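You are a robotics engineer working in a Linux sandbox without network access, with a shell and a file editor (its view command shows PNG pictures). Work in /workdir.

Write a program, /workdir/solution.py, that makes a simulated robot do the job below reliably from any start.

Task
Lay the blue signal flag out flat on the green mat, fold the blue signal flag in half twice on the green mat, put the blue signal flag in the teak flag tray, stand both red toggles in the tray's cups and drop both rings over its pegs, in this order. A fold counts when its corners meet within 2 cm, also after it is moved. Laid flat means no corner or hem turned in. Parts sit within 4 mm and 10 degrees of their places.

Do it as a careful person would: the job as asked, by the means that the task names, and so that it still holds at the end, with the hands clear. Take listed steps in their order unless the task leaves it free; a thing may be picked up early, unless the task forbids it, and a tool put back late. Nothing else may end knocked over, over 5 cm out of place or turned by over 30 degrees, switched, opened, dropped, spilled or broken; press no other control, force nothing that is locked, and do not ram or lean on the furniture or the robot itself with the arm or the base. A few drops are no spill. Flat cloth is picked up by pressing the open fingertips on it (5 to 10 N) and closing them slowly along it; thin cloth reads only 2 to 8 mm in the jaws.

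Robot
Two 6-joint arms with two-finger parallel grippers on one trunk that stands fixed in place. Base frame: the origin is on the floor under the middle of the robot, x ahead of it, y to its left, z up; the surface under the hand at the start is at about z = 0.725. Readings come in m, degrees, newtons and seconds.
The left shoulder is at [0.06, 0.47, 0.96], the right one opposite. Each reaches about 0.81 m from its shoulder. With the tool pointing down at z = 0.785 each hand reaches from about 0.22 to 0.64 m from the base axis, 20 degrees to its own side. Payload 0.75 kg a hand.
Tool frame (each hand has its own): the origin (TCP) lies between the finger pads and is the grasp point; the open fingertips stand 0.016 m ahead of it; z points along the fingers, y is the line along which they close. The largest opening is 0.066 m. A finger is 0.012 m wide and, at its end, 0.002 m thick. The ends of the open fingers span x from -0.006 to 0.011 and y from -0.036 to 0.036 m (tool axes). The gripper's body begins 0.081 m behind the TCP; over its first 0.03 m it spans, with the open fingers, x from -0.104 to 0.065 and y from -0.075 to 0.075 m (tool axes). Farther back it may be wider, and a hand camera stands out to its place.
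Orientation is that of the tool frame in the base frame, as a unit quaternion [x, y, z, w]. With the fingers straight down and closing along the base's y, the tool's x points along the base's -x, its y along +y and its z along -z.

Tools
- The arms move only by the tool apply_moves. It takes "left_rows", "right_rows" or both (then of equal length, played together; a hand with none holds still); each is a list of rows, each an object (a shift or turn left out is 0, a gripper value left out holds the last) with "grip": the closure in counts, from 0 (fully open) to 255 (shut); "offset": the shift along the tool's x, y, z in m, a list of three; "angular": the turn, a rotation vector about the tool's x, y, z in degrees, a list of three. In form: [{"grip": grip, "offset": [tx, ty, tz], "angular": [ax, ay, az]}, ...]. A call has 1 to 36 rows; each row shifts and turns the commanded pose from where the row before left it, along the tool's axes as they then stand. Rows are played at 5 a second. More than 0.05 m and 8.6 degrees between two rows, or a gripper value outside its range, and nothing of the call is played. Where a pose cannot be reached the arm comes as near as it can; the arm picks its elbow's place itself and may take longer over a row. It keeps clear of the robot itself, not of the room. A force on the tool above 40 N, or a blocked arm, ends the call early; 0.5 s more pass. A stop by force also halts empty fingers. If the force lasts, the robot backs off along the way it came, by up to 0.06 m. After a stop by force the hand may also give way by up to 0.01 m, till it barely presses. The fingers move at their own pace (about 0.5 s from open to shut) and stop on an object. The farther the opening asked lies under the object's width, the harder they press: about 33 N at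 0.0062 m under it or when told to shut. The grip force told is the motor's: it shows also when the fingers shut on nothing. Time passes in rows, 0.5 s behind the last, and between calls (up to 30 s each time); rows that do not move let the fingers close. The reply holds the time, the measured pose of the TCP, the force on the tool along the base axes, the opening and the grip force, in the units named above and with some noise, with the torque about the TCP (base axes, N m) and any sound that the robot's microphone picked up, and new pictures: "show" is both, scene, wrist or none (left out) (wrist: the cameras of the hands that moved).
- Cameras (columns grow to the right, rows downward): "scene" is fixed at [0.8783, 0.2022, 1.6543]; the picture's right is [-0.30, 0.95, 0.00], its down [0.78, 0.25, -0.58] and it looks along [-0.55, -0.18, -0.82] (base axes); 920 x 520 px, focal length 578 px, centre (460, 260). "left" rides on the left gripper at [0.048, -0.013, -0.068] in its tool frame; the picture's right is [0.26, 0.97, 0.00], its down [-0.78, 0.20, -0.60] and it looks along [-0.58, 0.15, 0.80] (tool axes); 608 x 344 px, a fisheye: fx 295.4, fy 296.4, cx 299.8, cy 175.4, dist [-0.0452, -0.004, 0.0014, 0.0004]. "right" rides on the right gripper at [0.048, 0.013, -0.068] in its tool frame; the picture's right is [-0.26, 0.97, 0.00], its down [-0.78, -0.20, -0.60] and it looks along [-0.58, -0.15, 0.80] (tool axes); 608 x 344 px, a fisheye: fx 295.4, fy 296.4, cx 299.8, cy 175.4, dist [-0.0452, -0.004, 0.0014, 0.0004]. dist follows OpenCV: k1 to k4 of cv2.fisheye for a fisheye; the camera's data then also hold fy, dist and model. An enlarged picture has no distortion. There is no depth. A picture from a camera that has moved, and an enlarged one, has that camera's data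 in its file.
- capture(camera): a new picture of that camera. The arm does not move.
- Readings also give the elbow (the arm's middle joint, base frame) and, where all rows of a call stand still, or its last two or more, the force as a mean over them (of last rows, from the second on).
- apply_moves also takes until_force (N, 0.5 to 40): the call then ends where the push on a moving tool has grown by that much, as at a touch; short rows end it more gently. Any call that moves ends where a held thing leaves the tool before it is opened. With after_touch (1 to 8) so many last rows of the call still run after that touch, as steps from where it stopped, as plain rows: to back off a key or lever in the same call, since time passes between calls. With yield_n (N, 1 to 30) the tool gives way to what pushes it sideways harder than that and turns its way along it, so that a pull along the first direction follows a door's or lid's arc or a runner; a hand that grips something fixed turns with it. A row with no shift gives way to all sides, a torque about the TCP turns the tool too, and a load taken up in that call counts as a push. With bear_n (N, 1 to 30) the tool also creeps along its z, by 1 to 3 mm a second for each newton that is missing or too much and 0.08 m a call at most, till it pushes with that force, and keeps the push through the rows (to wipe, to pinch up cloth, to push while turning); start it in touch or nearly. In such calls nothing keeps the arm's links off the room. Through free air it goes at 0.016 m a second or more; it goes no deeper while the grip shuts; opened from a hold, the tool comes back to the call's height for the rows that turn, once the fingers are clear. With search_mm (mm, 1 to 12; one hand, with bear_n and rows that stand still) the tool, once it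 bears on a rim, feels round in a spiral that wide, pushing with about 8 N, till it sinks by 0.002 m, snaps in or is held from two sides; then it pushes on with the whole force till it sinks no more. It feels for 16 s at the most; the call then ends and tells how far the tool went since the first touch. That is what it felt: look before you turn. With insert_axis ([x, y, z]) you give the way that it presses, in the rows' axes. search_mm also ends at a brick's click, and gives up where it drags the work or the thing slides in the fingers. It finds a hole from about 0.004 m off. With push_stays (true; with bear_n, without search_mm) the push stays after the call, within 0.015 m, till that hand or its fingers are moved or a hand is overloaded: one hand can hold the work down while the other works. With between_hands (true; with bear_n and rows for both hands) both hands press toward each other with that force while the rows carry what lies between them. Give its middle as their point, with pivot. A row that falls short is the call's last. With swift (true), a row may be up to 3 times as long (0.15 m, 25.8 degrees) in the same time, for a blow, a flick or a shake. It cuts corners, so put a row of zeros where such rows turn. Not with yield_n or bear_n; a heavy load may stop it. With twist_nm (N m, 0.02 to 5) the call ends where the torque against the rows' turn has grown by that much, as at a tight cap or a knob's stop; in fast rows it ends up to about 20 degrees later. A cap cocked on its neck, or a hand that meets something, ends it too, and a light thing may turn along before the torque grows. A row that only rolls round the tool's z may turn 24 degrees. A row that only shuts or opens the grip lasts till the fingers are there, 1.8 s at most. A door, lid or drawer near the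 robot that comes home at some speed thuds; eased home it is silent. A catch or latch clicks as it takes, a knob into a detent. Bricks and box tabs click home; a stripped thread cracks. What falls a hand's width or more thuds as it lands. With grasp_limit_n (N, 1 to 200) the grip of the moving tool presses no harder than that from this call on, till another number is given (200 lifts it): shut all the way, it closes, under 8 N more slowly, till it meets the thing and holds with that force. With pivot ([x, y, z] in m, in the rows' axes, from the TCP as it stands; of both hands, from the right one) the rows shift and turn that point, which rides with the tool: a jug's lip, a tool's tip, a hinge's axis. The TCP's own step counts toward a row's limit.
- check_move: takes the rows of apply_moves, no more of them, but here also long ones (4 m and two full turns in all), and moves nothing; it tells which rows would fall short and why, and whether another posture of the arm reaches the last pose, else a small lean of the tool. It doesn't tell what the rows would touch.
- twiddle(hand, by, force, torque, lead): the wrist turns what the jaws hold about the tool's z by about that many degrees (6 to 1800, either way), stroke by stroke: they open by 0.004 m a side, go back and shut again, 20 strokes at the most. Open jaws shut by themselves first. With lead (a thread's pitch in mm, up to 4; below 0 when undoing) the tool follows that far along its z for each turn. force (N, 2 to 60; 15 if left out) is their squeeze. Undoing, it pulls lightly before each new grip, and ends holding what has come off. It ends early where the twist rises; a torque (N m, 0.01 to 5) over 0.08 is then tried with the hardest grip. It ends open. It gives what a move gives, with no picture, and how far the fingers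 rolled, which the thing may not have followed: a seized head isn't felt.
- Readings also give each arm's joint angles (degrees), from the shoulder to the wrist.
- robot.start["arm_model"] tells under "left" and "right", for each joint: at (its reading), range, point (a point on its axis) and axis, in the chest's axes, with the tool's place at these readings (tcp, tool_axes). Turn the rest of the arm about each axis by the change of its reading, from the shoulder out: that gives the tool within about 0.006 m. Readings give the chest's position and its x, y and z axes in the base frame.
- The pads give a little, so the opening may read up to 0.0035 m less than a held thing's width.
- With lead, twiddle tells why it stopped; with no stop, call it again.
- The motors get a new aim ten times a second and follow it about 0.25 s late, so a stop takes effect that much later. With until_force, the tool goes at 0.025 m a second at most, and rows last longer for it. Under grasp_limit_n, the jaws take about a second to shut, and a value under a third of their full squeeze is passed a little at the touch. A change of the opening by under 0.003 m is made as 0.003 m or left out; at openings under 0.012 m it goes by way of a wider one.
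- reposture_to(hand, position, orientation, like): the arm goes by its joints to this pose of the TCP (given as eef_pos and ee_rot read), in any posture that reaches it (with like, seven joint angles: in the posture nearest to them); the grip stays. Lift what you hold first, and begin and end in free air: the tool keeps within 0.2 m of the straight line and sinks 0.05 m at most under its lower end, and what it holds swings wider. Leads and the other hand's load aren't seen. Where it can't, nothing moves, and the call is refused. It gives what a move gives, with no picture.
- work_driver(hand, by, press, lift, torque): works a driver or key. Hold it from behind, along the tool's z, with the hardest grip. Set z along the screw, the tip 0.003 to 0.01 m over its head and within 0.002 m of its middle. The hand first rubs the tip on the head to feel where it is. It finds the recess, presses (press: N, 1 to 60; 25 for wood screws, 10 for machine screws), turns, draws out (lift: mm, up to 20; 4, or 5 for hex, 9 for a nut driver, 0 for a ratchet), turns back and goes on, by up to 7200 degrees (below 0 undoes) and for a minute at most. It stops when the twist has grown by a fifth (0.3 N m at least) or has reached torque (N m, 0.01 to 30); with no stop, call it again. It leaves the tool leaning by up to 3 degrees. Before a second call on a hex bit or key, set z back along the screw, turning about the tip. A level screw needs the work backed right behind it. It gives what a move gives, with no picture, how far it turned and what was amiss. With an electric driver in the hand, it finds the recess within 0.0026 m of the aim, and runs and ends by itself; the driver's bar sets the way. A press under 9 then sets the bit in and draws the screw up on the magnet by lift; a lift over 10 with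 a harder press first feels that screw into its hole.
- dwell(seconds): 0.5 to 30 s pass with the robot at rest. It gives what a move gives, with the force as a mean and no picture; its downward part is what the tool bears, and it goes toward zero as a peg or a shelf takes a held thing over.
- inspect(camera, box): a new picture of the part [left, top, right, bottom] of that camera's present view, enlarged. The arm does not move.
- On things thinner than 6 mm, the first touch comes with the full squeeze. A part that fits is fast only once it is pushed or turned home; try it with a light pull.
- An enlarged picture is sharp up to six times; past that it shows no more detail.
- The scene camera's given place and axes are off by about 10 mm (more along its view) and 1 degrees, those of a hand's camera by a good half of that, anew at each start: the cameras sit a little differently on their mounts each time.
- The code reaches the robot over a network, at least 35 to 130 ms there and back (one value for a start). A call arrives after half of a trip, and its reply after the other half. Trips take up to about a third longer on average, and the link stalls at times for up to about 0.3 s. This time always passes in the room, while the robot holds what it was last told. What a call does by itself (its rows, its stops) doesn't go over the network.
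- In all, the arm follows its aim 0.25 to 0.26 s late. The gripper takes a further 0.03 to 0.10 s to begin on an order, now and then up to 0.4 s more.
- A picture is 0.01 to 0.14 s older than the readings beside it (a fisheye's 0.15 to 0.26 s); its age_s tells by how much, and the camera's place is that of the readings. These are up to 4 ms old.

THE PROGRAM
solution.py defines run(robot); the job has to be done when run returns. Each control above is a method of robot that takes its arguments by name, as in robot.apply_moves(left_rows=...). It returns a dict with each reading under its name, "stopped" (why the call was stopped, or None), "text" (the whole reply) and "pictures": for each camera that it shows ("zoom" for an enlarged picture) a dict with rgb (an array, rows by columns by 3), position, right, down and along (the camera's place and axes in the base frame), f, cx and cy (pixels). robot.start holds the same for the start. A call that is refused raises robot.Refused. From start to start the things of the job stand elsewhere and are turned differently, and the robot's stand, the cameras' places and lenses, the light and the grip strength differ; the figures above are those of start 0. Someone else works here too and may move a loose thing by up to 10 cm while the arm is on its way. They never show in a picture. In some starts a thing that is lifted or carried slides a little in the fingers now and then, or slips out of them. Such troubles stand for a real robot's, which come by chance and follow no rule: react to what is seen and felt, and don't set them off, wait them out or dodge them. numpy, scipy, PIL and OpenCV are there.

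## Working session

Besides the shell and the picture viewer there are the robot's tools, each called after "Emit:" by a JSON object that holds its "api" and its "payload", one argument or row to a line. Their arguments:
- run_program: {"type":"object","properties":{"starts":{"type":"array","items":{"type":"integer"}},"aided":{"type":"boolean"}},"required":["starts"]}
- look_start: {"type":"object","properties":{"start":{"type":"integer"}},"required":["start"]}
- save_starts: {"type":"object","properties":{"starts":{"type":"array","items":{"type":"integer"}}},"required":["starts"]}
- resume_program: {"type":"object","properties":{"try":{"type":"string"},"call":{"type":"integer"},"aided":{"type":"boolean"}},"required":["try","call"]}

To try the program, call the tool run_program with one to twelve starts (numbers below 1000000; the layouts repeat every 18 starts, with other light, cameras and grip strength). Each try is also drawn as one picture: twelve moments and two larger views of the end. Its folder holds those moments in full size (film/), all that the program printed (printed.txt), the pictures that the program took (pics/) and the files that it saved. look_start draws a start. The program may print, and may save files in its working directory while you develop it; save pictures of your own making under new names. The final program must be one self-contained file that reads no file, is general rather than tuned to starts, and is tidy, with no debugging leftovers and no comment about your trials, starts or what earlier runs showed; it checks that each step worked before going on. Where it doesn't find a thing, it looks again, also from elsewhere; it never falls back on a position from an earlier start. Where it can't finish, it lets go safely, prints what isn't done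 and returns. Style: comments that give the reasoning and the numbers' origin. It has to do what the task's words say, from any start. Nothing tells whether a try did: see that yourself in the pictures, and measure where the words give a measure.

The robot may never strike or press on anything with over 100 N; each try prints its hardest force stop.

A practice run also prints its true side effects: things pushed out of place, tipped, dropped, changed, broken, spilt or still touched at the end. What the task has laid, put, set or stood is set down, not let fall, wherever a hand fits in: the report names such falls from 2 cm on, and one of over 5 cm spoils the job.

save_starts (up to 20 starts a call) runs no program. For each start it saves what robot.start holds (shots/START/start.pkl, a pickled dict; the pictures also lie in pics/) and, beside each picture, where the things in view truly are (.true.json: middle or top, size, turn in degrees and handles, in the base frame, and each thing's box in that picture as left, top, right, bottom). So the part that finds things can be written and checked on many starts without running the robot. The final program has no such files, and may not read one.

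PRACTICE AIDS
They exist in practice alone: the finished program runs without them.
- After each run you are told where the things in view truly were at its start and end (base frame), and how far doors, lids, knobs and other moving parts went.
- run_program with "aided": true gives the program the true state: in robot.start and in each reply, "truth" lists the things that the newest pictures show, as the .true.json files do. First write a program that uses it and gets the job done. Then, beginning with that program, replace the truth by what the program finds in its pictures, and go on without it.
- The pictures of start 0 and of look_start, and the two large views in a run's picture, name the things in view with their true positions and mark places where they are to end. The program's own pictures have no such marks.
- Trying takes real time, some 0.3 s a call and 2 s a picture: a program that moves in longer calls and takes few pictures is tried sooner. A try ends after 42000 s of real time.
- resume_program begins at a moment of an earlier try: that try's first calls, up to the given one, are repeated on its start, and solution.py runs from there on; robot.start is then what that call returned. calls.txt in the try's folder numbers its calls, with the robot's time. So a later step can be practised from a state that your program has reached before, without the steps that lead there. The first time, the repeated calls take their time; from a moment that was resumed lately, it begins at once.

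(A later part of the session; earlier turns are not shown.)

```bash
cd /workdir; cat src/00_head.py src/10_geom.py src/20_arm.py src/25_clear.py
```

```text
"""Spread and fold the signal flag, stow it in the tray, then stow toggles and rings."""
import itertools

import cv2
import numpy as np
from scipy import ndimage
from scipy.optimize import least_squares
from scipy.spatial.transform import Rotation

TABLE = 0.725                      # height of the table top, from the job sheet
MAT = np.array([0.38, 0.46])       # the green mat, measured: depth and width
TIP = 0.016                        # the fingertips stand this far ahead of the TCP
JAW = 0.066                        # largest opening
UP = np.array([0.0, 0.0, 1.0])


class Trouble(Exception):
    """A step did not work and the program has no further way to try it."""
# ---------------------------------------------------------------- geometry

def unit(v):
    v = np.asarray(v, float)
    return v / (np.linalg.norm(v, axis=-1, keepdims=True) + 1e-12)


def turn(rotvec):
    return cv2.Rodrigues(np.asarray(rotvec, float))[0]


def rotvec(R):
    return Rotation.from_matrix(R).as_rotvec()


def frame(R, p):
    T = np.eye(4)
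    T[:3, :3], T[:3, 3] = R, p
    return T


def inverse(T):
    return frame(T[:3, :3].T, -T[:3, :3].T @ T[:3, 3])


def apply(T, points):
    return np.asarray(points, float) @ T[:3, :3].T + T[:3, 3]


def nudge(six):
    """A small rigid motion: rotation vector, then shift."""
    return frame(turn(six[:3]), six[3:])


def shifted(T, shift):
    return frame(T[:3, :3], T[:3, 3] + shift)


def between(A, B, s):
    """The pose a share s of the way from A to B."""
    R = A[:3, :3] @ turn(s * rotvec(A[:3, :3].T @ B[:3, :3]))
    return frame(R, (1 - s) * A[:3, 3] + s * B[:3, 3])


def heading(degrees):
    a = np.radians(degrees)
    return np.array([np.cos(a), np.sin(a), 0.0])


def bearing(v):
    return np.degrees(np.arctan2(v[1], v[0]))


def wrapped(degrees, period=360.0):
    return (degrees + period / 2) % period - period / 2


def at(xy, z):
    return np.array([xy[0], xy[1], z], float)


def attitude(yaw, lean=0.0, roll=0.0):
    """Tool axes for fingers that point down and lean toward the bearing yaw.

    The jaws close square to that bearing, and the hand camera looks along it.
    """
    fingers_down = np.diag([-1.0, 1.0, -1.0])
    return Rotation.from_euler("ZYX", [yaw, -lean, roll], degrees=True).as_matrix() @ fingers_down


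def tips_at(point, R):
    """The tool pose that puts the middle of the fingertips on a point."""
    return frame(R, np.asarray(point, float) - TIP * R[:, 2])


def tips_of(T):
    return T[:3, 3] + TIP * T[:3, 2]


# ---------------------------------------------------------------- pictures

class View:
    """A picture with its lens and the camera's calibrated pose."""

    def __init__(self, picture, owner, joints=None):
        self.rgb = (np.asarray(picture["rgb"]) * owner.balance).astype(np.float32)
        self.focal = np.array([picture["f"], picture.get("fy", picture["f"])])
        self.centre = np.array([picture["cx"], picture["cy"]]) - 0.5
        self.dist = picture["dist"] if picture.get("model") == "fisheye" else None
        u, _, v = np.linalg.svd(np.array([picture[k] for k in ("right", "down", "along")]).T)
        self.told = frame(u @ v, picture["position"])
        self.owner, self.joints = owner, joints
        self.place()

    def place(self):
        self.pose = self.owner.camera_pose(self.told, self.joints)
        self.eye = self.pose[:3, 3]

    def _bend(self, angle):
        return 1 + sum(k * angle ** (2 * i + 2) for i, k in enumerate(self.dist))

    def own_rays(self, pixels):
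        xy = (np.asarray(pixels, float) - self.centre) / self.focal
        if self.dist is None:
            return unit(np.concatenate([xy, np.ones_like(xy[..., :1])], -1))
        angle = bent = np.linalg.norm(xy, axis=-1, keepdims=True)
        for _ in range(8):
            angle = bent / self._bend(angle)
        return np.concatenate([unit(xy) * np.sin(angle), np.cos(angle)], -1)

    def rays(self, pixels):
        return self.own_rays(pixels) @ self.pose[:3, :3].T

    def on_level(self, pixels, z):
        d = self.rays(pixels)
        return self.eye + d * (z - self.eye[2]) / np.minimum(d[..., 2:], -1e-3)

    def pixels(self, points):
        c = apply(inverse(self.pose), points)
        if self.dist is None:
            return c[..., :2] / np.maximum(c[..., 2:], 1e-3) * self.focal + self.centre
        angle = np.arctan2(np.linalg.norm(c[..., :2], axis=-1, keepdims=True), c[..., 2:])
        return unit(c[..., :2]) * angle * self._bend(angle) * self.focal + self.centre

    def shows(self, points, margin=0):
        p = self.pixels(points)
        size = np.array(self.rgb.shape[1::-1])
        return np.all((p >= margin) & (p <= size - 1 - margin), axis=-1)


class Plan:
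    """A picture redrawn as seen from straight above, on the level z."""

    def __init__(self, view, middle, half, z, step=0.001):
        self.step, self.z = step, z
        self.origin = np.asarray(middle[:2], float) - half
        n = np.round(2 * np.broadcast_to(half, 2) / step).astype(int) + 1
        grid = np.stack(np.meshgrid(np.arange(n[0]), np.arange(n[1])), -1)
        self.points = self.world(grid)
        p = view.pixels(self.points).astype(np.float32)
        self.rgb = cv2.remap(view.rgb, p[..., 0], p[..., 1], cv2.INTER_LINEAR)

    def world(self, cells):
        xy = np.asarray(cells, float) * self.step + self.origin
        return np.concatenate([xy, np.full_like(xy[..., :1], self.z)], -1)

    def cells(self, points):
        return (np.asarray(points, float)[..., :2] - self.origin) / self.step


def sample(image, pixels):
    """Bilinear values of an image at pixel positions."""
    where = [pixels[..., 1], pixels[..., 0]]
    if image.ndim == 2:
        return ndimage.map_coordinates(image, where, order=1, mode="nearest")
    return np.stack([sample(image[..., k], pixels) for k in range(image.shape[2])], -1)


def smooth(rgb, sigma=1.0):
    return cv2.GaussianBlur(rgb.astype(np.float32), (0, 0), sigma)


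def edges(grey, least):
    """Sub-pixel edge points of a smooth image, with normals toward the brighter side."""
    gx, gy = cv2.Sobel(grey, cv2.CV_32F, 1, 0) / 8, cv2.Sobel(grey, cv2.CV_32F, 0, 1) / 8
    slope = np.hypot(gx, gy)
    v, u = np.nonzero(slope > least)
    p, n, here = np.c_[u, v].astype(float), unit(np.c_[gx[v, u], gy[v, u]]), slope[v, u]
    a, b = sample(slope, p - n), sample(slope, p + n)
    crest = (here >= a) & (here > b)
    p += n * (0.5 * (a - b) / np.minimum(a + b - 2 * here, -1e-6))[:, None]
    return p[crest], n[crest]


def blobs(mask, least=1):
    """The connected parts of a mask with at least so many pixels, largest first."""
    _, labels, stats, _ = cv2.connectedComponentsWithStats(mask.astype(np.uint8))
    area = stats[:, cv2.CC_STAT_AREA]
    return [labels == i for i in np.argsort(-area) if i > 0 and area[i] >= least]


def disc(radius):
    return cv2.getStructuringElement(cv2.MORPH_ELLIPSE, (2 * radius + 1, 2 * radius + 1))


def opened(mask, radius):
    return cv2.morphologyEx(mask.astype(np.uint8), cv2.MORPH_OPEN, disc(radius)) > 0


def closed(mask, radius):
    return cv2.morphologyEx(mask.astype(np.uint8), cv2.MORPH_CLOSE, disc(radius)) > 0


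def grown(mask, radius):
    return cv2.dilate(mask.astype(np.uint8), disc(radius)) > 0


def channels(rgb):
    return np.moveaxis(np.asarray(rgb, np.float32) + 1, -1, 0)


# Colours are told by ratios of the channels, which hold under any brightness.
def is_green(rgb):
    r, g, b = channels(rgb)
    return (g > 1.15 * r) & (g > 1.08 * b) & (g > 30)


def is_blue(rgb):
    r, g, b = channels(rgb)
    return (b > 1.9 * r) & (b > 1.5 * g) & (b > 40)


def is_red(rgb):
    r, g, b = channels(rgb)
    return (r > 2.0 * g) & (r > 1.8 * b) & (g < 1.45 * b + 6) & (r > 50)


def is_wood(rgb):
    r, g, b = channels(rgb)
    return (r > 1.12 * g) & (g > 1.17 * b) & (r > 1.45 * b) & (r > 35)


def is_brass(rgb):
    r, g, b = channels(rgb)
    return (g > 0.66 * r) & (g < 1.05 * r) & (b < 0.5 * g) & (g > 35)
# ---------------------------------------------------------------- arms and cameras

HAND = 0.2      # from the wrist's centre to the TCP, as in the arm model
# How far each joint trails its command through friction, measured in free air.
STICTION = np.radians([0.17, 0.9, 0.5, 0.3, 0.5, 0.35])
# The torque per radian of lead, from how far the hand gives under a known push.
STIFFNESS = np.array([200.0, 200.0, 170.0, 30.0, 45.0, 30.0])


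class SceneCamera:
    name = "scene"

    def __init__(self):
        self.mount, self.balance = np.zeros(6), np.ones(3)

    def camera_pose(self, told, joints):
        return told @ nudge(self.mount)


class Arm:
    """One arm: its kinematics, its calibration and the pose last commanded.

    The readings come from the motors, so the true pose is that of joints which
    stand off by small constant angles. All callers work in true poses.
    """

    def __init__(self, name, start):
        self.name, self.side = name, 1 if name == "left" else -1
        model = start["arm_model"][name]
        self.real = [j for j, axis in enumerate(model["axis"]) if np.any(axis)]
        chest = frame(np.array(start["chest axes"]).T, start["chest position"])
        self.axes = unit(np.array(model["axis"])[self.real] @ chest[:3, :3].T)
        self.points = apply(chest, np.array(model["point"])[self.real])
        self.zero = np.radians(model["at"])[self.real]
        self.limits = np.radians(model["range"])[self.real]
        u, _, v = np.linalg.svd(np.array(model["tool_axes"]).T)
        self.home = chest @ frame(u @ v, model["tcp"])
        self.shoulder = self.points[1]
        self.offsets, self.mount, self.balance = np.zeros(6), np.zeros(6), np.ones(3)
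        self.joints = self.zero
        self.read(start)
        self.command, self.grip, self.push = self.joints, 0.0, np.zeros(3)

    def read(self, reply):
        def get(key):
            return reply[f"{self.name}_{key}"]
        self.told = frame(Rotation.from_quat(get("ee_rot")).as_matrix(), get("eef_pos"))
        # The pose is read more finely than the joint angles, so these are refined from it.
        self.joints = self.solve(self.told, np.radians(get("joint angles"))[self.real])[0]
        self.width, self.force = get("grip_width"), np.array(get("ft_force"))

    def chain(self, q):
        """Tool pose, joint axes and a point on each axis at the joint angles q."""
        T, axes, points = np.eye(4), [], []
        for axis, point, angle in zip(self.axes, self.points, q - self.zero):
            axes.append(T[:3, :3] @ axis)
            points.append(T[:3, :3] @ point + T[:3, 3])
            R = turn(axis * angle)
            T = T @ frame(R, point - R @ point)
        return T @ self.home, np.array(axes), np.array(points)

    def solve(self, goal, q=None):
        """Joint angles for a tool pose by damped Newton steps, and whether they reach it."""
        q = np.array(self.joints if q is None else q)
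        for _ in range(60):
            T, axes, points = self.chain(q)
            # The hand's length weighs turns against shifts.
            miss = np.r_[goal[:3, 3] - T[:3, 3], HAND * rotvec(goal[:3, :3] @ T[:3, :3].T)]
            if np.linalg.norm(miss) < 5e-5:
                return q, True
            J = np.c_[np.cross(axes, T[:3, 3] - points), HAND * axes].T
            step = np.linalg.solve(J.T @ J + 1e-5 * np.eye(6), J.T @ miss)
            q = np.clip(q + step * min(1, 0.3 / np.abs(step).max()), *self.limits.T)
        return q, False

    def posture(self, goal):
        """The usual joint angles (elbow up, wrist bent down) for a pose, or None."""
        azimuth = self.outward(goal[:3, 3] - HAND * goal[:3, 2])
        roll = wrapped(bearing(goal[:3, 1]) - 90 - azimuth)
        for guess in (roll, roll - 360 * np.sign(roll)):
            q, reached = self.solve(goal, np.radians([-self.side * azimuth, 20, 100, 0, 60,
                                                      self.side * np.clip(guess, -170, 170)]))
            if reached and q[4] > 0:
                return q
        return None

    def error(self, q):
        """What turns a pose as read at the joint angles q into the true one."""
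        return self.chain(q + self.offsets)[0] @ inverse(self.chain(q)[0])

    def camera_pose(self, told, joints):
        return self.error(joints) @ told @ nudge(self.mount)

    @property
    def pose(self):
        return self.chain(self.joints + self.offsets)[0]

    def outward(self, point):
        return bearing(np.asarray(point)[:2] - self.shoulder[:2])

    def stretch(self, goal):
        """Distance from shoulder to wrist; the arm is straight at 0.606 m."""
        return np.linalg.norm(goal[:3, 3] - HAND * goal[:3, 2] - self.shoulder)

    def line(self, goals, counts):
        """Joint angles (as read) along straight lines through true poses."""
        q, last, track = self.joints + self.offsets, self.pose, []
        for goal, n in zip(goals, counts):
            for i in range(n):
                q = self.solve(between(last, goal, (i + 1) / n), q)[0]
                track.append(q - self.offsets)
            dbg('reach', self, goal, q)
            last = goal
        return track

    def bend(self, q, force):
        """The lead of each joint that makes the fingertips push with this force."""
        T, axes, points = self.chain(q)
        return np.cross(axes, tips_of(T) - points) @ force / STIFFNESS

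    def commands(self, track, push):
        """Joint commands for a track: each joint is led by as much as friction holds it back.

        The push of the fingertips changes to the new one over the first rows.
        """
        lead = self.command - self.joints - self.bend(self.joints, self.push)
        last, out = self.joints, []
        for i, q in enumerate(track):
            lead = np.clip(lead + 6 * (q - last), -STICTION, STICTION)
            share = min(1, (i + 1) / min(len(track), 3))
            out.append(q + lead + self.bend(q, self.push + share * (push - self.push)))
            last = q
        self.push = push
        return out

    def reckon(self, track):
        """Correct the command, which the robot does not report, after a move in free air.

        Pressing and stops shift it, but a joint that has just moved trails it by its stiction.
        """
        lead = self.command - self.joints
        lately = track[-1] - track[max(len(track) - 4, 0)]
        lead = np.where(np.abs(lately) > 1.5 * STICTION, np.sign(lately) * STICTION, lead)
        self.command = self.joints + np.clip(lead, -2 * STICTION, 2 * STICTION)


class Rig:
    """Both arms and the three cameras behind the robot's calls."""

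    def __init__(self, robot):
        self.robot = robot
        self.left, self.right = self.arms = [Arm(n, robot.start) for n in ("left", "right")]
        self.scene = SceneCamera()
        self.reply = robot.start

    def look(self, camera, box=None):
        if box is None:
            picture = self.robot.capture(camera=camera.name)["pictures"][camera.name]
        else:
            box = [int(round(b)) for b in box]
            picture = self.robot.inspect(camera=camera.name, box=box)["pictures"]["zoom"]
        return View(picture, camera, getattr(camera, "joints", None))

    def play(self, commands, grips=None, **options):
        """Send each arm through its list of joint commands, one row each."""
        rows = {arm: [] for arm in commands}
        for k in range(len(next(iter(commands.values())))):
            ends = {arm: (arm.chain(arm.command)[0], arm.chain(c[k])[0]) for arm, c in commands.items()}
            # A row may shift by 0.05 m and turn by 8.6 degrees; swift ones by three times that.
            scale = 3 if options.get("swift") else 1
            n = max(count_rows(A, B, 0.049 * scale, 0.148 * scale) for A, B in ends.values())
            for arm, (A, B) in ends.items():
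                arm.command = commands[arm][k]
                for i in range(n):
                    step = inverse(between(A, B, i / n)) @ between(A, B, (i + 1) / n)
                    rows[arm].append({"offset": step[:3, 3].round(6).tolist(),
                                      "angular": np.degrees(rotvec(step[:3, :3])).round(4).tolist()})
                    if grips and arm in grips:
                        arm.grip = rows[arm][-1]["grip"] = float(np.clip(grips[arm][k], 0, 255))
        for first in range(0, len(rows[arm]), 36):
            part = {a.name + "_rows": r[first:first + 36] for a, r in rows.items()}
            self.reply = self.robot.apply_moves(**part, **options)
            for arm in self.arms:
                arm.read(self.reply)
            if self.reply["stopped"]:
                dbg('log', 'STOP', self.reply['t'], self.reply['stopped'][:70])
                for arm in commands:
                    arm.command = arm.joints
                break
        return self.reply

    def run(self, tracks, rest=0, free=True, jaws=None, push=None, **options):
        """Follow joint tracks, while the jaws go evenly to the given openings."""
        count = len(next(iter(tracks.values())))
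        grips = {arm: np.linspace(arm.grip, 255 * (1 - width / JAW), count + 1)[1:]
                 for arm, width in (jaws or {}).items()}
        commands = {arm: arm.commands(track, push[arm] if push else np.zeros(3))
                    for arm, track in tracks.items()}
        starts = {arm: arm.joints for arm in tracks}
        reply = self.play({arm: c + c[-1:] * rest for arm, c in commands.items()},
                          {arm: np.r_[g, [g[-1]] * rest] for arm, g in grips.items()}, **options)
        if free and not push and not reply["stopped"] and "bear_n" not in options:
            for arm, track in tracks.items():
                arm.reckon([starts[arm]] + track)
        return reply

    def move(self, paths, speed=0.15, **options):
        """Move on straight lines through true poses, the arms in step; speed is in m/s."""
        paths = {arm: p if isinstance(p, list) else [p] for arm, p in paths.items()}
        counts = np.max([[count_rows(A, B, speed / 5, 0.13) for A, B in zip([arm.pose] + p, p)]
                         for arm, p in paths.items()], axis=0)
        return self.run({arm: arm.line(p, counts) for arm, p in paths.items()}, **options)

    def travel(self, goals, height=0.08, **options):
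        """Go up till all of each hand is so far above the table, across, and down to the goals."""
        def raised(T):
            lowest = min(apply(T, BODY_POINTS)[:, 2].min(), tips_of(T)[2] - 0.033 * abs(T[2, 1]))
            return shifted(T, UP * max(0.0, TABLE + height - lowest))
        ways = {arm: [arm.pose, raised(arm.pose), raised(goal), goal] for arm, goal in goals.items()}
        postures = {arm: arm.posture(way[2]) for arm, way in ways.items()}
        if any(q is None for q in postures.values()):
            raise Trouble("a place is out of reach")
        tracks = {arm: [arm.joints] for arm in goals}
        for leg in range(3):
            count = max(count_rows(way[leg], way[leg + 1], 0.046, 0.135) for way in ways.values())
            if all(np.allclose(way[leg], way[leg + 1], atol=0.004) for way in ways.values()) and leg != 1:
                continue
            for arm, way in ways.items():
                q = first = tracks[arm][-1] + arm.offsets
                for share in np.arange(1, count + 1) / count:
                    T = between(way[leg], way[leg + 1], share)
                    if leg == 1:
                        # The joints choose the way round, so that none of them meets its stop.
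                        q = first + share * (postures[arm] - first)
                        T[:3, :3] = arm.chain(q)[0][:3, :3]
                    q = arm.solve(T, q)[0]
                    tracks[arm].append(q - arm.offsets)
        return self.run({arm: track[1:] for arm, track in tracks.items()}, **options)

    def peer(self, goals, height=0.08, **options):
        """Travel to these poses and return what each hand's camera sees there."""
        # The pictures are up to 0.26 s old, so the hands rest a moment first.
        reply = self.travel(goals, height, rest=2, show="wrist", **options)
        return {arm: View(reply["pictures"][arm.name], arm, arm.joints) for arm in goals}

    def close_up(self, camera, view, points):
        """An enlarged picture round these points; view is the camera's present whole picture."""
        pixels, size = view.pixels(np.array(points)), np.array(view.rgb.shape[1::-1])
        low, high = np.clip(pixels.min(0), 0, size - 50), np.clip(pixels.max(0), 50, size)
        return self.look(camera, np.r_[low, np.maximum(high, low + 50)])

    def settle(self, goals, within=0.001, tries=6, level=False):
        """Work off what is left between the hands and their goals; level: sideways only."""
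        for _ in range(tries):
            commands = {}
            for arm, goal in goals.items():
                miss = (tips_of(goal) - tips_of(arm.pose)) * [1, 1, 0.3 if level else 1]
                twist = rotvec(goal[:3, :3] @ arm.pose[:3, :3].T)
                if np.linalg.norm(miss) > within or np.linalg.norm(twist) > 0.02:
                    step = arm.line([goal], [1])[0] - arm.joints
                    lead = arm.command - arm.joints
                    # A joint that has to turn back is first freed of most of its old lead.
                    back = (np.abs(step) > 0.15 * STICTION) & (lead * np.sign(step) < 0.5 * STICTION)
                    lead = np.where(back, 0.5 * STICTION * np.sign(step), lead)
                    commands[arm] = [arm.joints + lead + step]
            if not commands:
                return True
            self.play(commands)
        return False

    def hold(self, arms, rows, jaws=None, **options):
        """Stand still for so many rows, while the jaws go to the given openings."""
        grips = {arm: np.linspace(arm.grip, 255 * (1 - width / JAW), rows + 1)[1:]
                 for arm, width in (jaws or {}).items()}
        return self.play({arm: [arm.command] * rows for arm in arms}, grips, **options)


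def count_rows(A, B, shift, twist):
    """How many rows lead from one pose to another within these steps."""
    return int(np.ceil(max(np.linalg.norm(B[:3, 3] - A[:3, 3]) / shift,
                           np.linalg.norm(rotvec(A[:3, :3].T @ B[:3, :3])) / twist, 1)))
# ---------------------------------------------------------------- reach and clearance

REACH = 0.588                          # the longest stretch of an arm that still leaves it nimble
PLATFORM = np.array([0.18, 0.835])     # front and top of the robot's own platform, as pictured
# The hand as boxes (low corner, high corner) in tool axes, measured in pictures:
# rail, body and wrist, stalk, the box on it, and the camera.
HAND_BOXES = np.array([
    [[-0.028, -0.076, -0.100], [0.028, 0.076, -0.074]],
    [[-0.030, -0.028, -0.225], [0.030, 0.028, -0.074]],
    [[-0.070, -0.020, -0.140], [-0.030, 0.020, -0.100]],
    [[-0.110, -0.026, -0.138], [-0.064, 0.026, -0.094]],
    [[0.028, -0.026, -0.094], [0.063, 0.026, -0.066]]])


def finger_points(opening):
    """Points along the edges of both fingers, which widen and thicken from tip to root."""
    return np.array([[0.0025 + sx * (0.006 + 0.022 * s), sy * (opening / 2 + t * (0.002 + 0.025 * s)),
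                      TIP - 0.075 * s]
                     for s in np.linspace(0, 1, 9) for sx in (-1, 1) for sy in (-1, 1) for t in (0, 1)])


BODY_POINTS = np.array([low + share * (high - low) for low, high in HAND_BOXES
                        for share in itertools.product(np.linspace(0, 1, 4), repeat=3)])


def platform_gap(T):
    p = apply(T, BODY_POINTS)
    return np.maximum(p[:, 0] - PLATFORM[0], p[:, 2] - PLATFORM[1]).min()


def hand_gap(A, B):
    """The least distance between the bodies of two hands."""
    def one_way(T):
        p = apply(T, BODY_POINTS)[:, None]
        out = np.maximum(HAND_BOXES[:, 0] - p, p - HAND_BOXES[:, 1])
        return np.linalg.norm(np.maximum(out, 0), axis=-1).min()
    return min(one_way(inverse(A) @ B), one_way(inverse(B) @ A))
```

```bash
cd /workdir; cat src/40_touch.py src/45_flag_sight.py src/50_tray.py
```

```text
# ---------------------------------------------------------------- handling cloth

def lifted(poses, height):
    return {arm: shifted(T, UP * height) for arm, T in poses.items()}


def tilted(R, way, degrees):
    """Tool axes turned so that the top of the hand leans the given way."""
    return turn(np.cross(UP, way) * np.radians(degrees)) @ R


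def rolled(T, angle):
    """The pose with the line between its fingertips so many radians off level."""
    axis = unit(np.cross(T[:3, 1], UP))
    return tips_at(tips_of(T), turn(axis * (angle - np.arcsin(T[2, 1]))) @ T[:3, :3])


def resting(T):
    """The pose raised so that the lowest edge of leaning fingertips is where their middle was."""
    return shifted(T, -UP * min(x * T[2, 0] for x in (-0.0035, 0.0085)))


def press(rig, goals, force, openings, within=0.002, clear=0.014):
    """Set the fingertips down on their goals, aiming from so far above, and bear on them."""
    goals = {arm: resting(T) for arm, T in goals.items()}
    rig.move(lifted(goals, clear + 0.02), 0.2, jaws=openings)
    rig.move(lifted(goals, clear), 0.06, free=False)
    rig.settle(lifted(goals, clear), within, tries=2, level=True)
    rig.move(lifted(goals, 0.0005), 0.04, free=False)
    bear(rig, list(goals), force)


def bear(rig, arms, force):
    """Push straight down until each hand feels this force."""
    asked = {arm: force for arm in arms}
    for _ in range(4):
        rig.run({arm: [arm.joints] * 2 for arm in arms}, rest=1,
                push={arm: -UP * f for arm, f in asked.items()})
        # On the way down the joints' friction adds about 2 N to the reading.
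        felt = {arm: arm.force[2] - 2.0 for arm in arms}
        if all(-0.2 < f / force - 1 < 0.7 for f in felt.values()):
            return
        asked = {arm: np.clip(asked[arm] + 0.5 * (force - felt[arm]), 0.6 * force, 1.6 * force)
                 for arm in arms}


def let_up(rig, arms):
    """Take the push off first, so that the fingertips rise without plucking at the cloth."""
    rig.run({arm: [arm.joints] * 2 for arm in arms}, push={arm: -UP for arm in arms})
    rig.move({arm: [shifted(arm.pose, UP * h) for h in (0.004, 0.008, 0.035)] for arm in arms}, 0.1)


def levelling(arm, slope):
    """The command that gives the line between the fingertips this slope, by the wrist alone."""
    T, axes, _ = arm.chain(arm.joints + arm.offsets)
    step = np.linalg.solve(axes[3:].T, (slope - np.arcsin(T[2, 1])) * unit(np.cross(T[:3, 1], UP)))
    lead = step + STICTION[3:] * np.clip(step / 0.003, -1, 1)
    return np.r_[arm.command[:3], (arm.joints + arm.bend(arm.joints, arm.push))[3:] + lead]


def stroke(rig, goals, force, stages, within=0.002, clear=0.014):
    """Bear on the cloth with both fingertips and slide them through stages of openings.

    Half a degree of slope would lift one fingertip off the cloth, so it is
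    corrected between the stages. Each stage lists the openings of its rows.
    """
    slopes = {arm: np.arcsin(T[2, 1]) for arm, T in goals.items()}
    press(rig, goals, force, {arm: stages[arm][0][0] for arm in goals}, within, clear)
    for stage in zip(*(stages[arm] for arm in goals)):
        for _ in range(3):
            reply = rig.play({arm: [levelling(arm, slopes[arm])] * len(stage[0]) for arm in goals},
                             {arm: 255 * (1 - np.array(w) / JAW) for arm, w in zip(goals, stage)})
            dbg('stroke', rig, goals, slopes)
            if not reply["stopped"]:
                break
            # Cloth that creeps under the pads can read as a slip, which ends the call and the push.
            for arm in goals:
                arm.push = np.zeros(3)
            stage = [w[-1:] for w in stage]
            bear(rig, list(goals), force)


def dipped(T, way, dip, opening):
    """The pose with the fingertip on the given side lower than the other one by dip."""
    return rolled(T, -dip / opening * np.sign(T[:3, 1] @ way))


def drag(rig, goals, force, speed=0.05):
    """Slide the bearing fingertips to new places; the cloth goes with them."""
    ways = {arm: (tips_of(T) - tips_of(arm.pose)) * [1, 1, 0] for arm, T in goals.items()}
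    # The cloth's friction on the mat is about half of the push.
    push = {arm: force * (0.5 * d / (np.linalg.norm(d) + 0.004) - UP) for arm, d in ways.items()}
    rig.move({arm: tips_at(at(tips_of(T), tips_of(arm.pose)[2]), T[:3, :3])
              for arm, T in goals.items()}, speed, push=push)


def lay_down(rig, poses, way, sweep):
    """Let go of a hem that was carried this way, and brush it on so that it falls forward."""
    opening = 0.012
    # The front finger stays where it is; the one behind steps back.
    poses = {arm: shifted(T, -T[:3, 1] * np.sign(T[:3, 1] @ way) * opening / 2)
             for arm, T in poses.items()}
    rig.move(poses, 0.04, jaws={arm: opening for arm in poses}, rest=1)
    dbg('state', rig, 'open', list(poses))
    paths = {}
    for arm, T in poses.items():
        tilt = np.degrees(np.arcsin(T[:3, 2] @ -way))
        for upright in (0.7 * tilt, tilt, tilt + 10, tilt + 20):
            end = tips_at(at(tips_of(T) + way * sweep, TABLE + 0.014), tilted(T[:3, :3], way, -upright))
            if platform_gap(end) > 0.012 and arm.stretch(end) < REACH:
                break
        paths[arm] = [end, shifted(end, UP * 0.04)]
    rig.move(paths, 0.06)
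# ---------------------------------------------------------------- seeing the flag

FLAG = np.array([0.300, 0.378])    # depth and width of the spread flag, measured
HOIST = 0.024                      # width of the white strip along its left hem
# The corners' order: near left, near right, far right, far left.
DIAGONALS = np.array([[-1, 1, 0], [-1, -1, 0], [1, -1, 0], [1, 1, 0]])


class Border:
    """Where the flag ends in a picture: points on the table, with outward normals.

    White is much like the grey table, so it counts as flag only on a given mat.
    """

    def __init__(self, view, middle, half, step, mat=None):
        plan = Plan(view, middle, half, TABLE + 0.001, step)
        rgb = smooth(plan.rgb)
        cloth, green = is_blue(rgb), is_green(rgb)
        if mat is not None and green.any():
            white = ~green & (rgb.min(2) > 0.95 * np.median(rgb[green, 1]))
            cloth = closed(cloth | white & mat.covers(plan.points, 0.003), 3)
        cloth = sum(blobs(opened(cloth, 1), 3e-4 / step ** 2), np.zeros(cloth.shape))
        p, n = edges(smooth(255 * cloth, 1.5), 20)
        inside, outside = (sample(rgb, p + n * d / step) for d in (0.005, -0.005))
        # Where the black robot lies outside, it only hides the flag.
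        free = is_green(outside) | (outside[:, 0] > 0.6 * inside[:, 2])
        self.points = plan.world(p[free]) * [1, 1, 0] + TABLE * UP
        self.normals = np.c_[-n[free], np.zeros(free.sum())]
        self.step = step

    def extreme(self, way):
        return self.points[np.argmax(self.points @ way)] if len(self.points) else None

    def hem(self, start, along, out, length, within):
        """The hem that runs about so from start, as (point, direction), or None."""
        s, d = (self.points - start) @ along, (self.points - start) @ out
        keep = (self.normals @ out > 0.85) & (s > 0.005) & (s < length) & (np.abs(d) < within)
        s, d = s[keep], d[keep]
        if len(s) < 5:
            return None
        # Of all slopes up to 11 degrees, take the line that has most points within 1.5 mm.
        offsets = np.sort(d - np.linspace(-0.2, 0.2, 21)[:, None] * s)
        votes = np.array([np.searchsorted(o, o + 0.003) - np.arange(len(o)) for o in offsets])
        i, j = np.unravel_index(np.argmax(votes), votes.shape)
        on = np.abs(d - (i - 10) * 0.02 * s - offsets[i, j] - 0.0015) < 0.002
        if on.sum() * self.step < max(0.012, 0.2 * length):
            return None
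        s, d = s[on], d[on]
        # A short piece tells little about the slope, which then stays as expected.
        slope = np.mean((s - s.mean()) * d) / (s.var() + 0.008 ** 2)
        return start + (d.mean() - slope * s.mean()) * out, unit(along + slope * out)


class Corner:
    """A corner of the flag, with the directions in which its side hem and cross hem leave it."""

    def __init__(self, point, along, inward):
        self.point, self.along, self.inward = at(point, TABLE), unit(along), unit(inward)

    def spot(self, along, inward, height=0.0):
        return self.point + along * self.along + inward * self.inward + height * UP

    def seen(self, view, within=0.025, lengths=(0.1, 0.1)):
        """This corner as the picture shows it, where the lines of its hems cross; or None.

        A curled tip misleads, so the lines are better than the tip itself.
        """
        strip = HOIST if self.inward[1] < 0 else 0.0
        border = Border(view, self.spot(0.04, 0.04 + strip), 0.1, 0.0007)
        start = self.spot(0, strip)
        side = border.hem(start, self.along, -self.inward, lengths[0], within)
        cross = border.hem(start, self.inward, -self.along, lengths[1], within)
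        if side is None or cross is None:
            return None
        steps = np.linalg.solve(np.c_[side[1], -cross[1]][:2], (cross[0] - side[0])[:2])
        return Corner(side[0] + steps[0] * side[1] - strip * cross[1], side[1], cross[1])

    def upper(self, view):
        """Where an upper layer's corner lies inside this one, as (along, inward), or None.

        The cut edge of a side hem shows as a hairline: pale on blue, and blue on white.
        """
        white = self.inward[1] < 0
        s, d = np.meshgrid(np.arange(-0.004, 0.06, 0.0002),
                           np.arange(-0.004, HOIST - 0.006 if white else 0.022, 0.0002))
        points = self.spot(s[..., None], d[..., None], 0.003)
        rgb = smooth(sample(view.rgb, view.pixels(points)), 0.8)
        r, g, b = channels(rgb)
        tint = (b - r) / b if white else r / b
        ground = cv2.morphologyEx(tint, cv2.MORPH_OPEN, disc(4))
        if white:
            cloth = (ground < 0.15) & ~is_green(rgb) & (g > 0.5 * np.percentile(g, 90))
        else:
            cloth = (ground < 0.5) & (b > 0.5 * np.percentile(b, 90))
        hair = (tint - ground > 0.045) & ~grown(~closed(cloth, 3), 4)
        lines = [part & hair for part in blobs(grown(hair, 3))]
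        lines = [line for line in lines if np.hypot(np.ptp(s[line]), np.ptp(d[line])) > 0.007]
        if not lines:
            return None
        line = np.any(lines, axis=0)
        end = line & (s < s[line].min() + 0.001)
        return np.array([s[end].min(), d[end].mean()])


def corners_from(points):
    """The four corners of a quadrilateral, given as points in the usual order."""
    return [Corner(points[i], points[3 - i] - points[i], points[i ^ 1] - points[i]) for i in range(4)]


def rough_flag(rig, mat):
    """The flag's corners from the scene camera, as its farthest points along the diagonals."""
    border = Border(rig.look(rig.scene), (0.48, 0.0), np.array([0.29, 0.48]), 0.002, mat)
    if len(border.points) < 100:
        return None
    return corners_from([border.extreme(way) for way in DIAGONALS])
# ---------------------------------------------------------------- moving the tray

def resting_place(arm):
    """Out of the other hand's way and out of the scene camera's view of the mat."""
    return tips_at([0.29, arm.side * 0.36, TABLE + 0.16], attitude(0, 0))


def lookout(arm, target, distance, yaw, lean=0.0):
    """The pose from which the hand camera sees the target just clear of the fingertips."""
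    sight = unit([-0.30, arm.side * 0.12, 0.95])
    for tilt in range(0, 40, 3):
        R = tilted(attitude(yaw, lean), -heading(arm.outward(target)), tilt)
        T = frame(R, target - R @ (sight * distance + [0.048, -arm.side * 0.013, -0.068]))
        if arm.stretch(T) < REACH - 0.02:
            break
    return T


class TrayKeeper:
    """Knows where the tray is, slides it aside for the work and brings it back afterwards."""

    def __init__(self, rig):
        self.rig, self.tray = rig, None
        self.moved = np.zeros(3)       # by the robot; what others do to it is theirs to answer for

    def find(self, closely=True):
        """Look for the tray afresh, and refine what the scene camera shows by the right hand's."""
        rig, arm = self.rig, self.rig.right
        scene = rig.look(rig.scene)
        tray = rough_tray(scene) or self.tray
        if tray is None or closely:
            places = [(0.4, -0.33), (0.4, -0.45)] if tray is None else [tray.world([-0.03, 0, 0])] * 2
            for place, yaw in zip(places, (0, 60)):
                view = rig.peer({arm: lookout(arm, at(place, TABLE), 0.3, yaw, -5)}, jaws={arm: JAW})[arm]
                dbg('keep', rig, 'tray', view)
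                guess = tray or rough_tray(view)
                found = guess and (guess.seen([scene, view]) or guess.seen([view]))
                if found:
                    break
            else:
                raise Trouble("the tray is not to be found")
            tray = found
        self.tray = tray
        dbg('tray', rig, tray)
        return tray

    def slide(self, change):
        """Take the tray by its right wall and change its place (x, y, turn) by so much."""
        rig, arm = self.rig, self.rig.right
        for _ in range(3):
            before = self.tray
            grasps = [tips_at(tray.world([0.02, -0.122, 0.016]), attitude(tray.yaw))
                      for tray in (before, Tray(before.place + change))]
            rig.travel({arm: shifted(grasps[0], UP * 0.03)}, jaws={arm: 0.03})
            rig.move({arm: grasps[0]}, 0.06)
            rig.hold([arm], 3, jaws={arm: 0})
            dbg('arm', rig, 'wall', arm)
            # The wall is 6 mm thick.
            if arm.width > 0.002:
                rig.move({arm: grasps[1]}, 0.07)
            dbg('arm', rig, 'slid', arm)
            rig.hold([arm], 2, jaws={arm: 0.024})
            self.tray = Tray(before.place + change)
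            done = self.find().place - before.place
            self.moved, change = self.moved + done, change - done
            if np.linalg.norm(change[:2]) < 0.018 and abs(change[2]) < np.radians(12):
                return
        raise Trouble("the tray does not slide as it should")

    def make_room(self, near, right):
        """Clear the flag's place, given by its near and right hems, and the way to the pegs."""
        corners = self.tray.world(Tray.BODY)
        rim = np.linspace(corners[:, None], corners[None], 12).reshape(-1, 3)
        # Beside the near corners the tilted right hand needs 75 mm, elsewhere 30 mm do.
        gaps = np.where(rim[:, 0] < near + 0.13, 0.075, 0.03)
        aside = min(0.0, np.min(right - gaps - rim[:, 1]))
        # Over a peg the hand camera has to stay 25 mm clear of the robot's platform.
        sockets = self.tray.world(np.vstack([Tray.CUPS, Tray.PEGS]))
        ahead = max(0.0, PLATFORM[0] + 0.088 - sockets[:, 0].min())
        if np.hypot(ahead, aside) > 0.008:
            self.slide(np.array([ahead, aside - 0.005 * (aside < 0), 0.0]))

    def put_back(self):
        if np.linalg.norm(self.moved[:2]) > 0.025 or abs(self.moved[2]) > np.radians(15):
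            self.find()
            self.slide(-self.moved)
```

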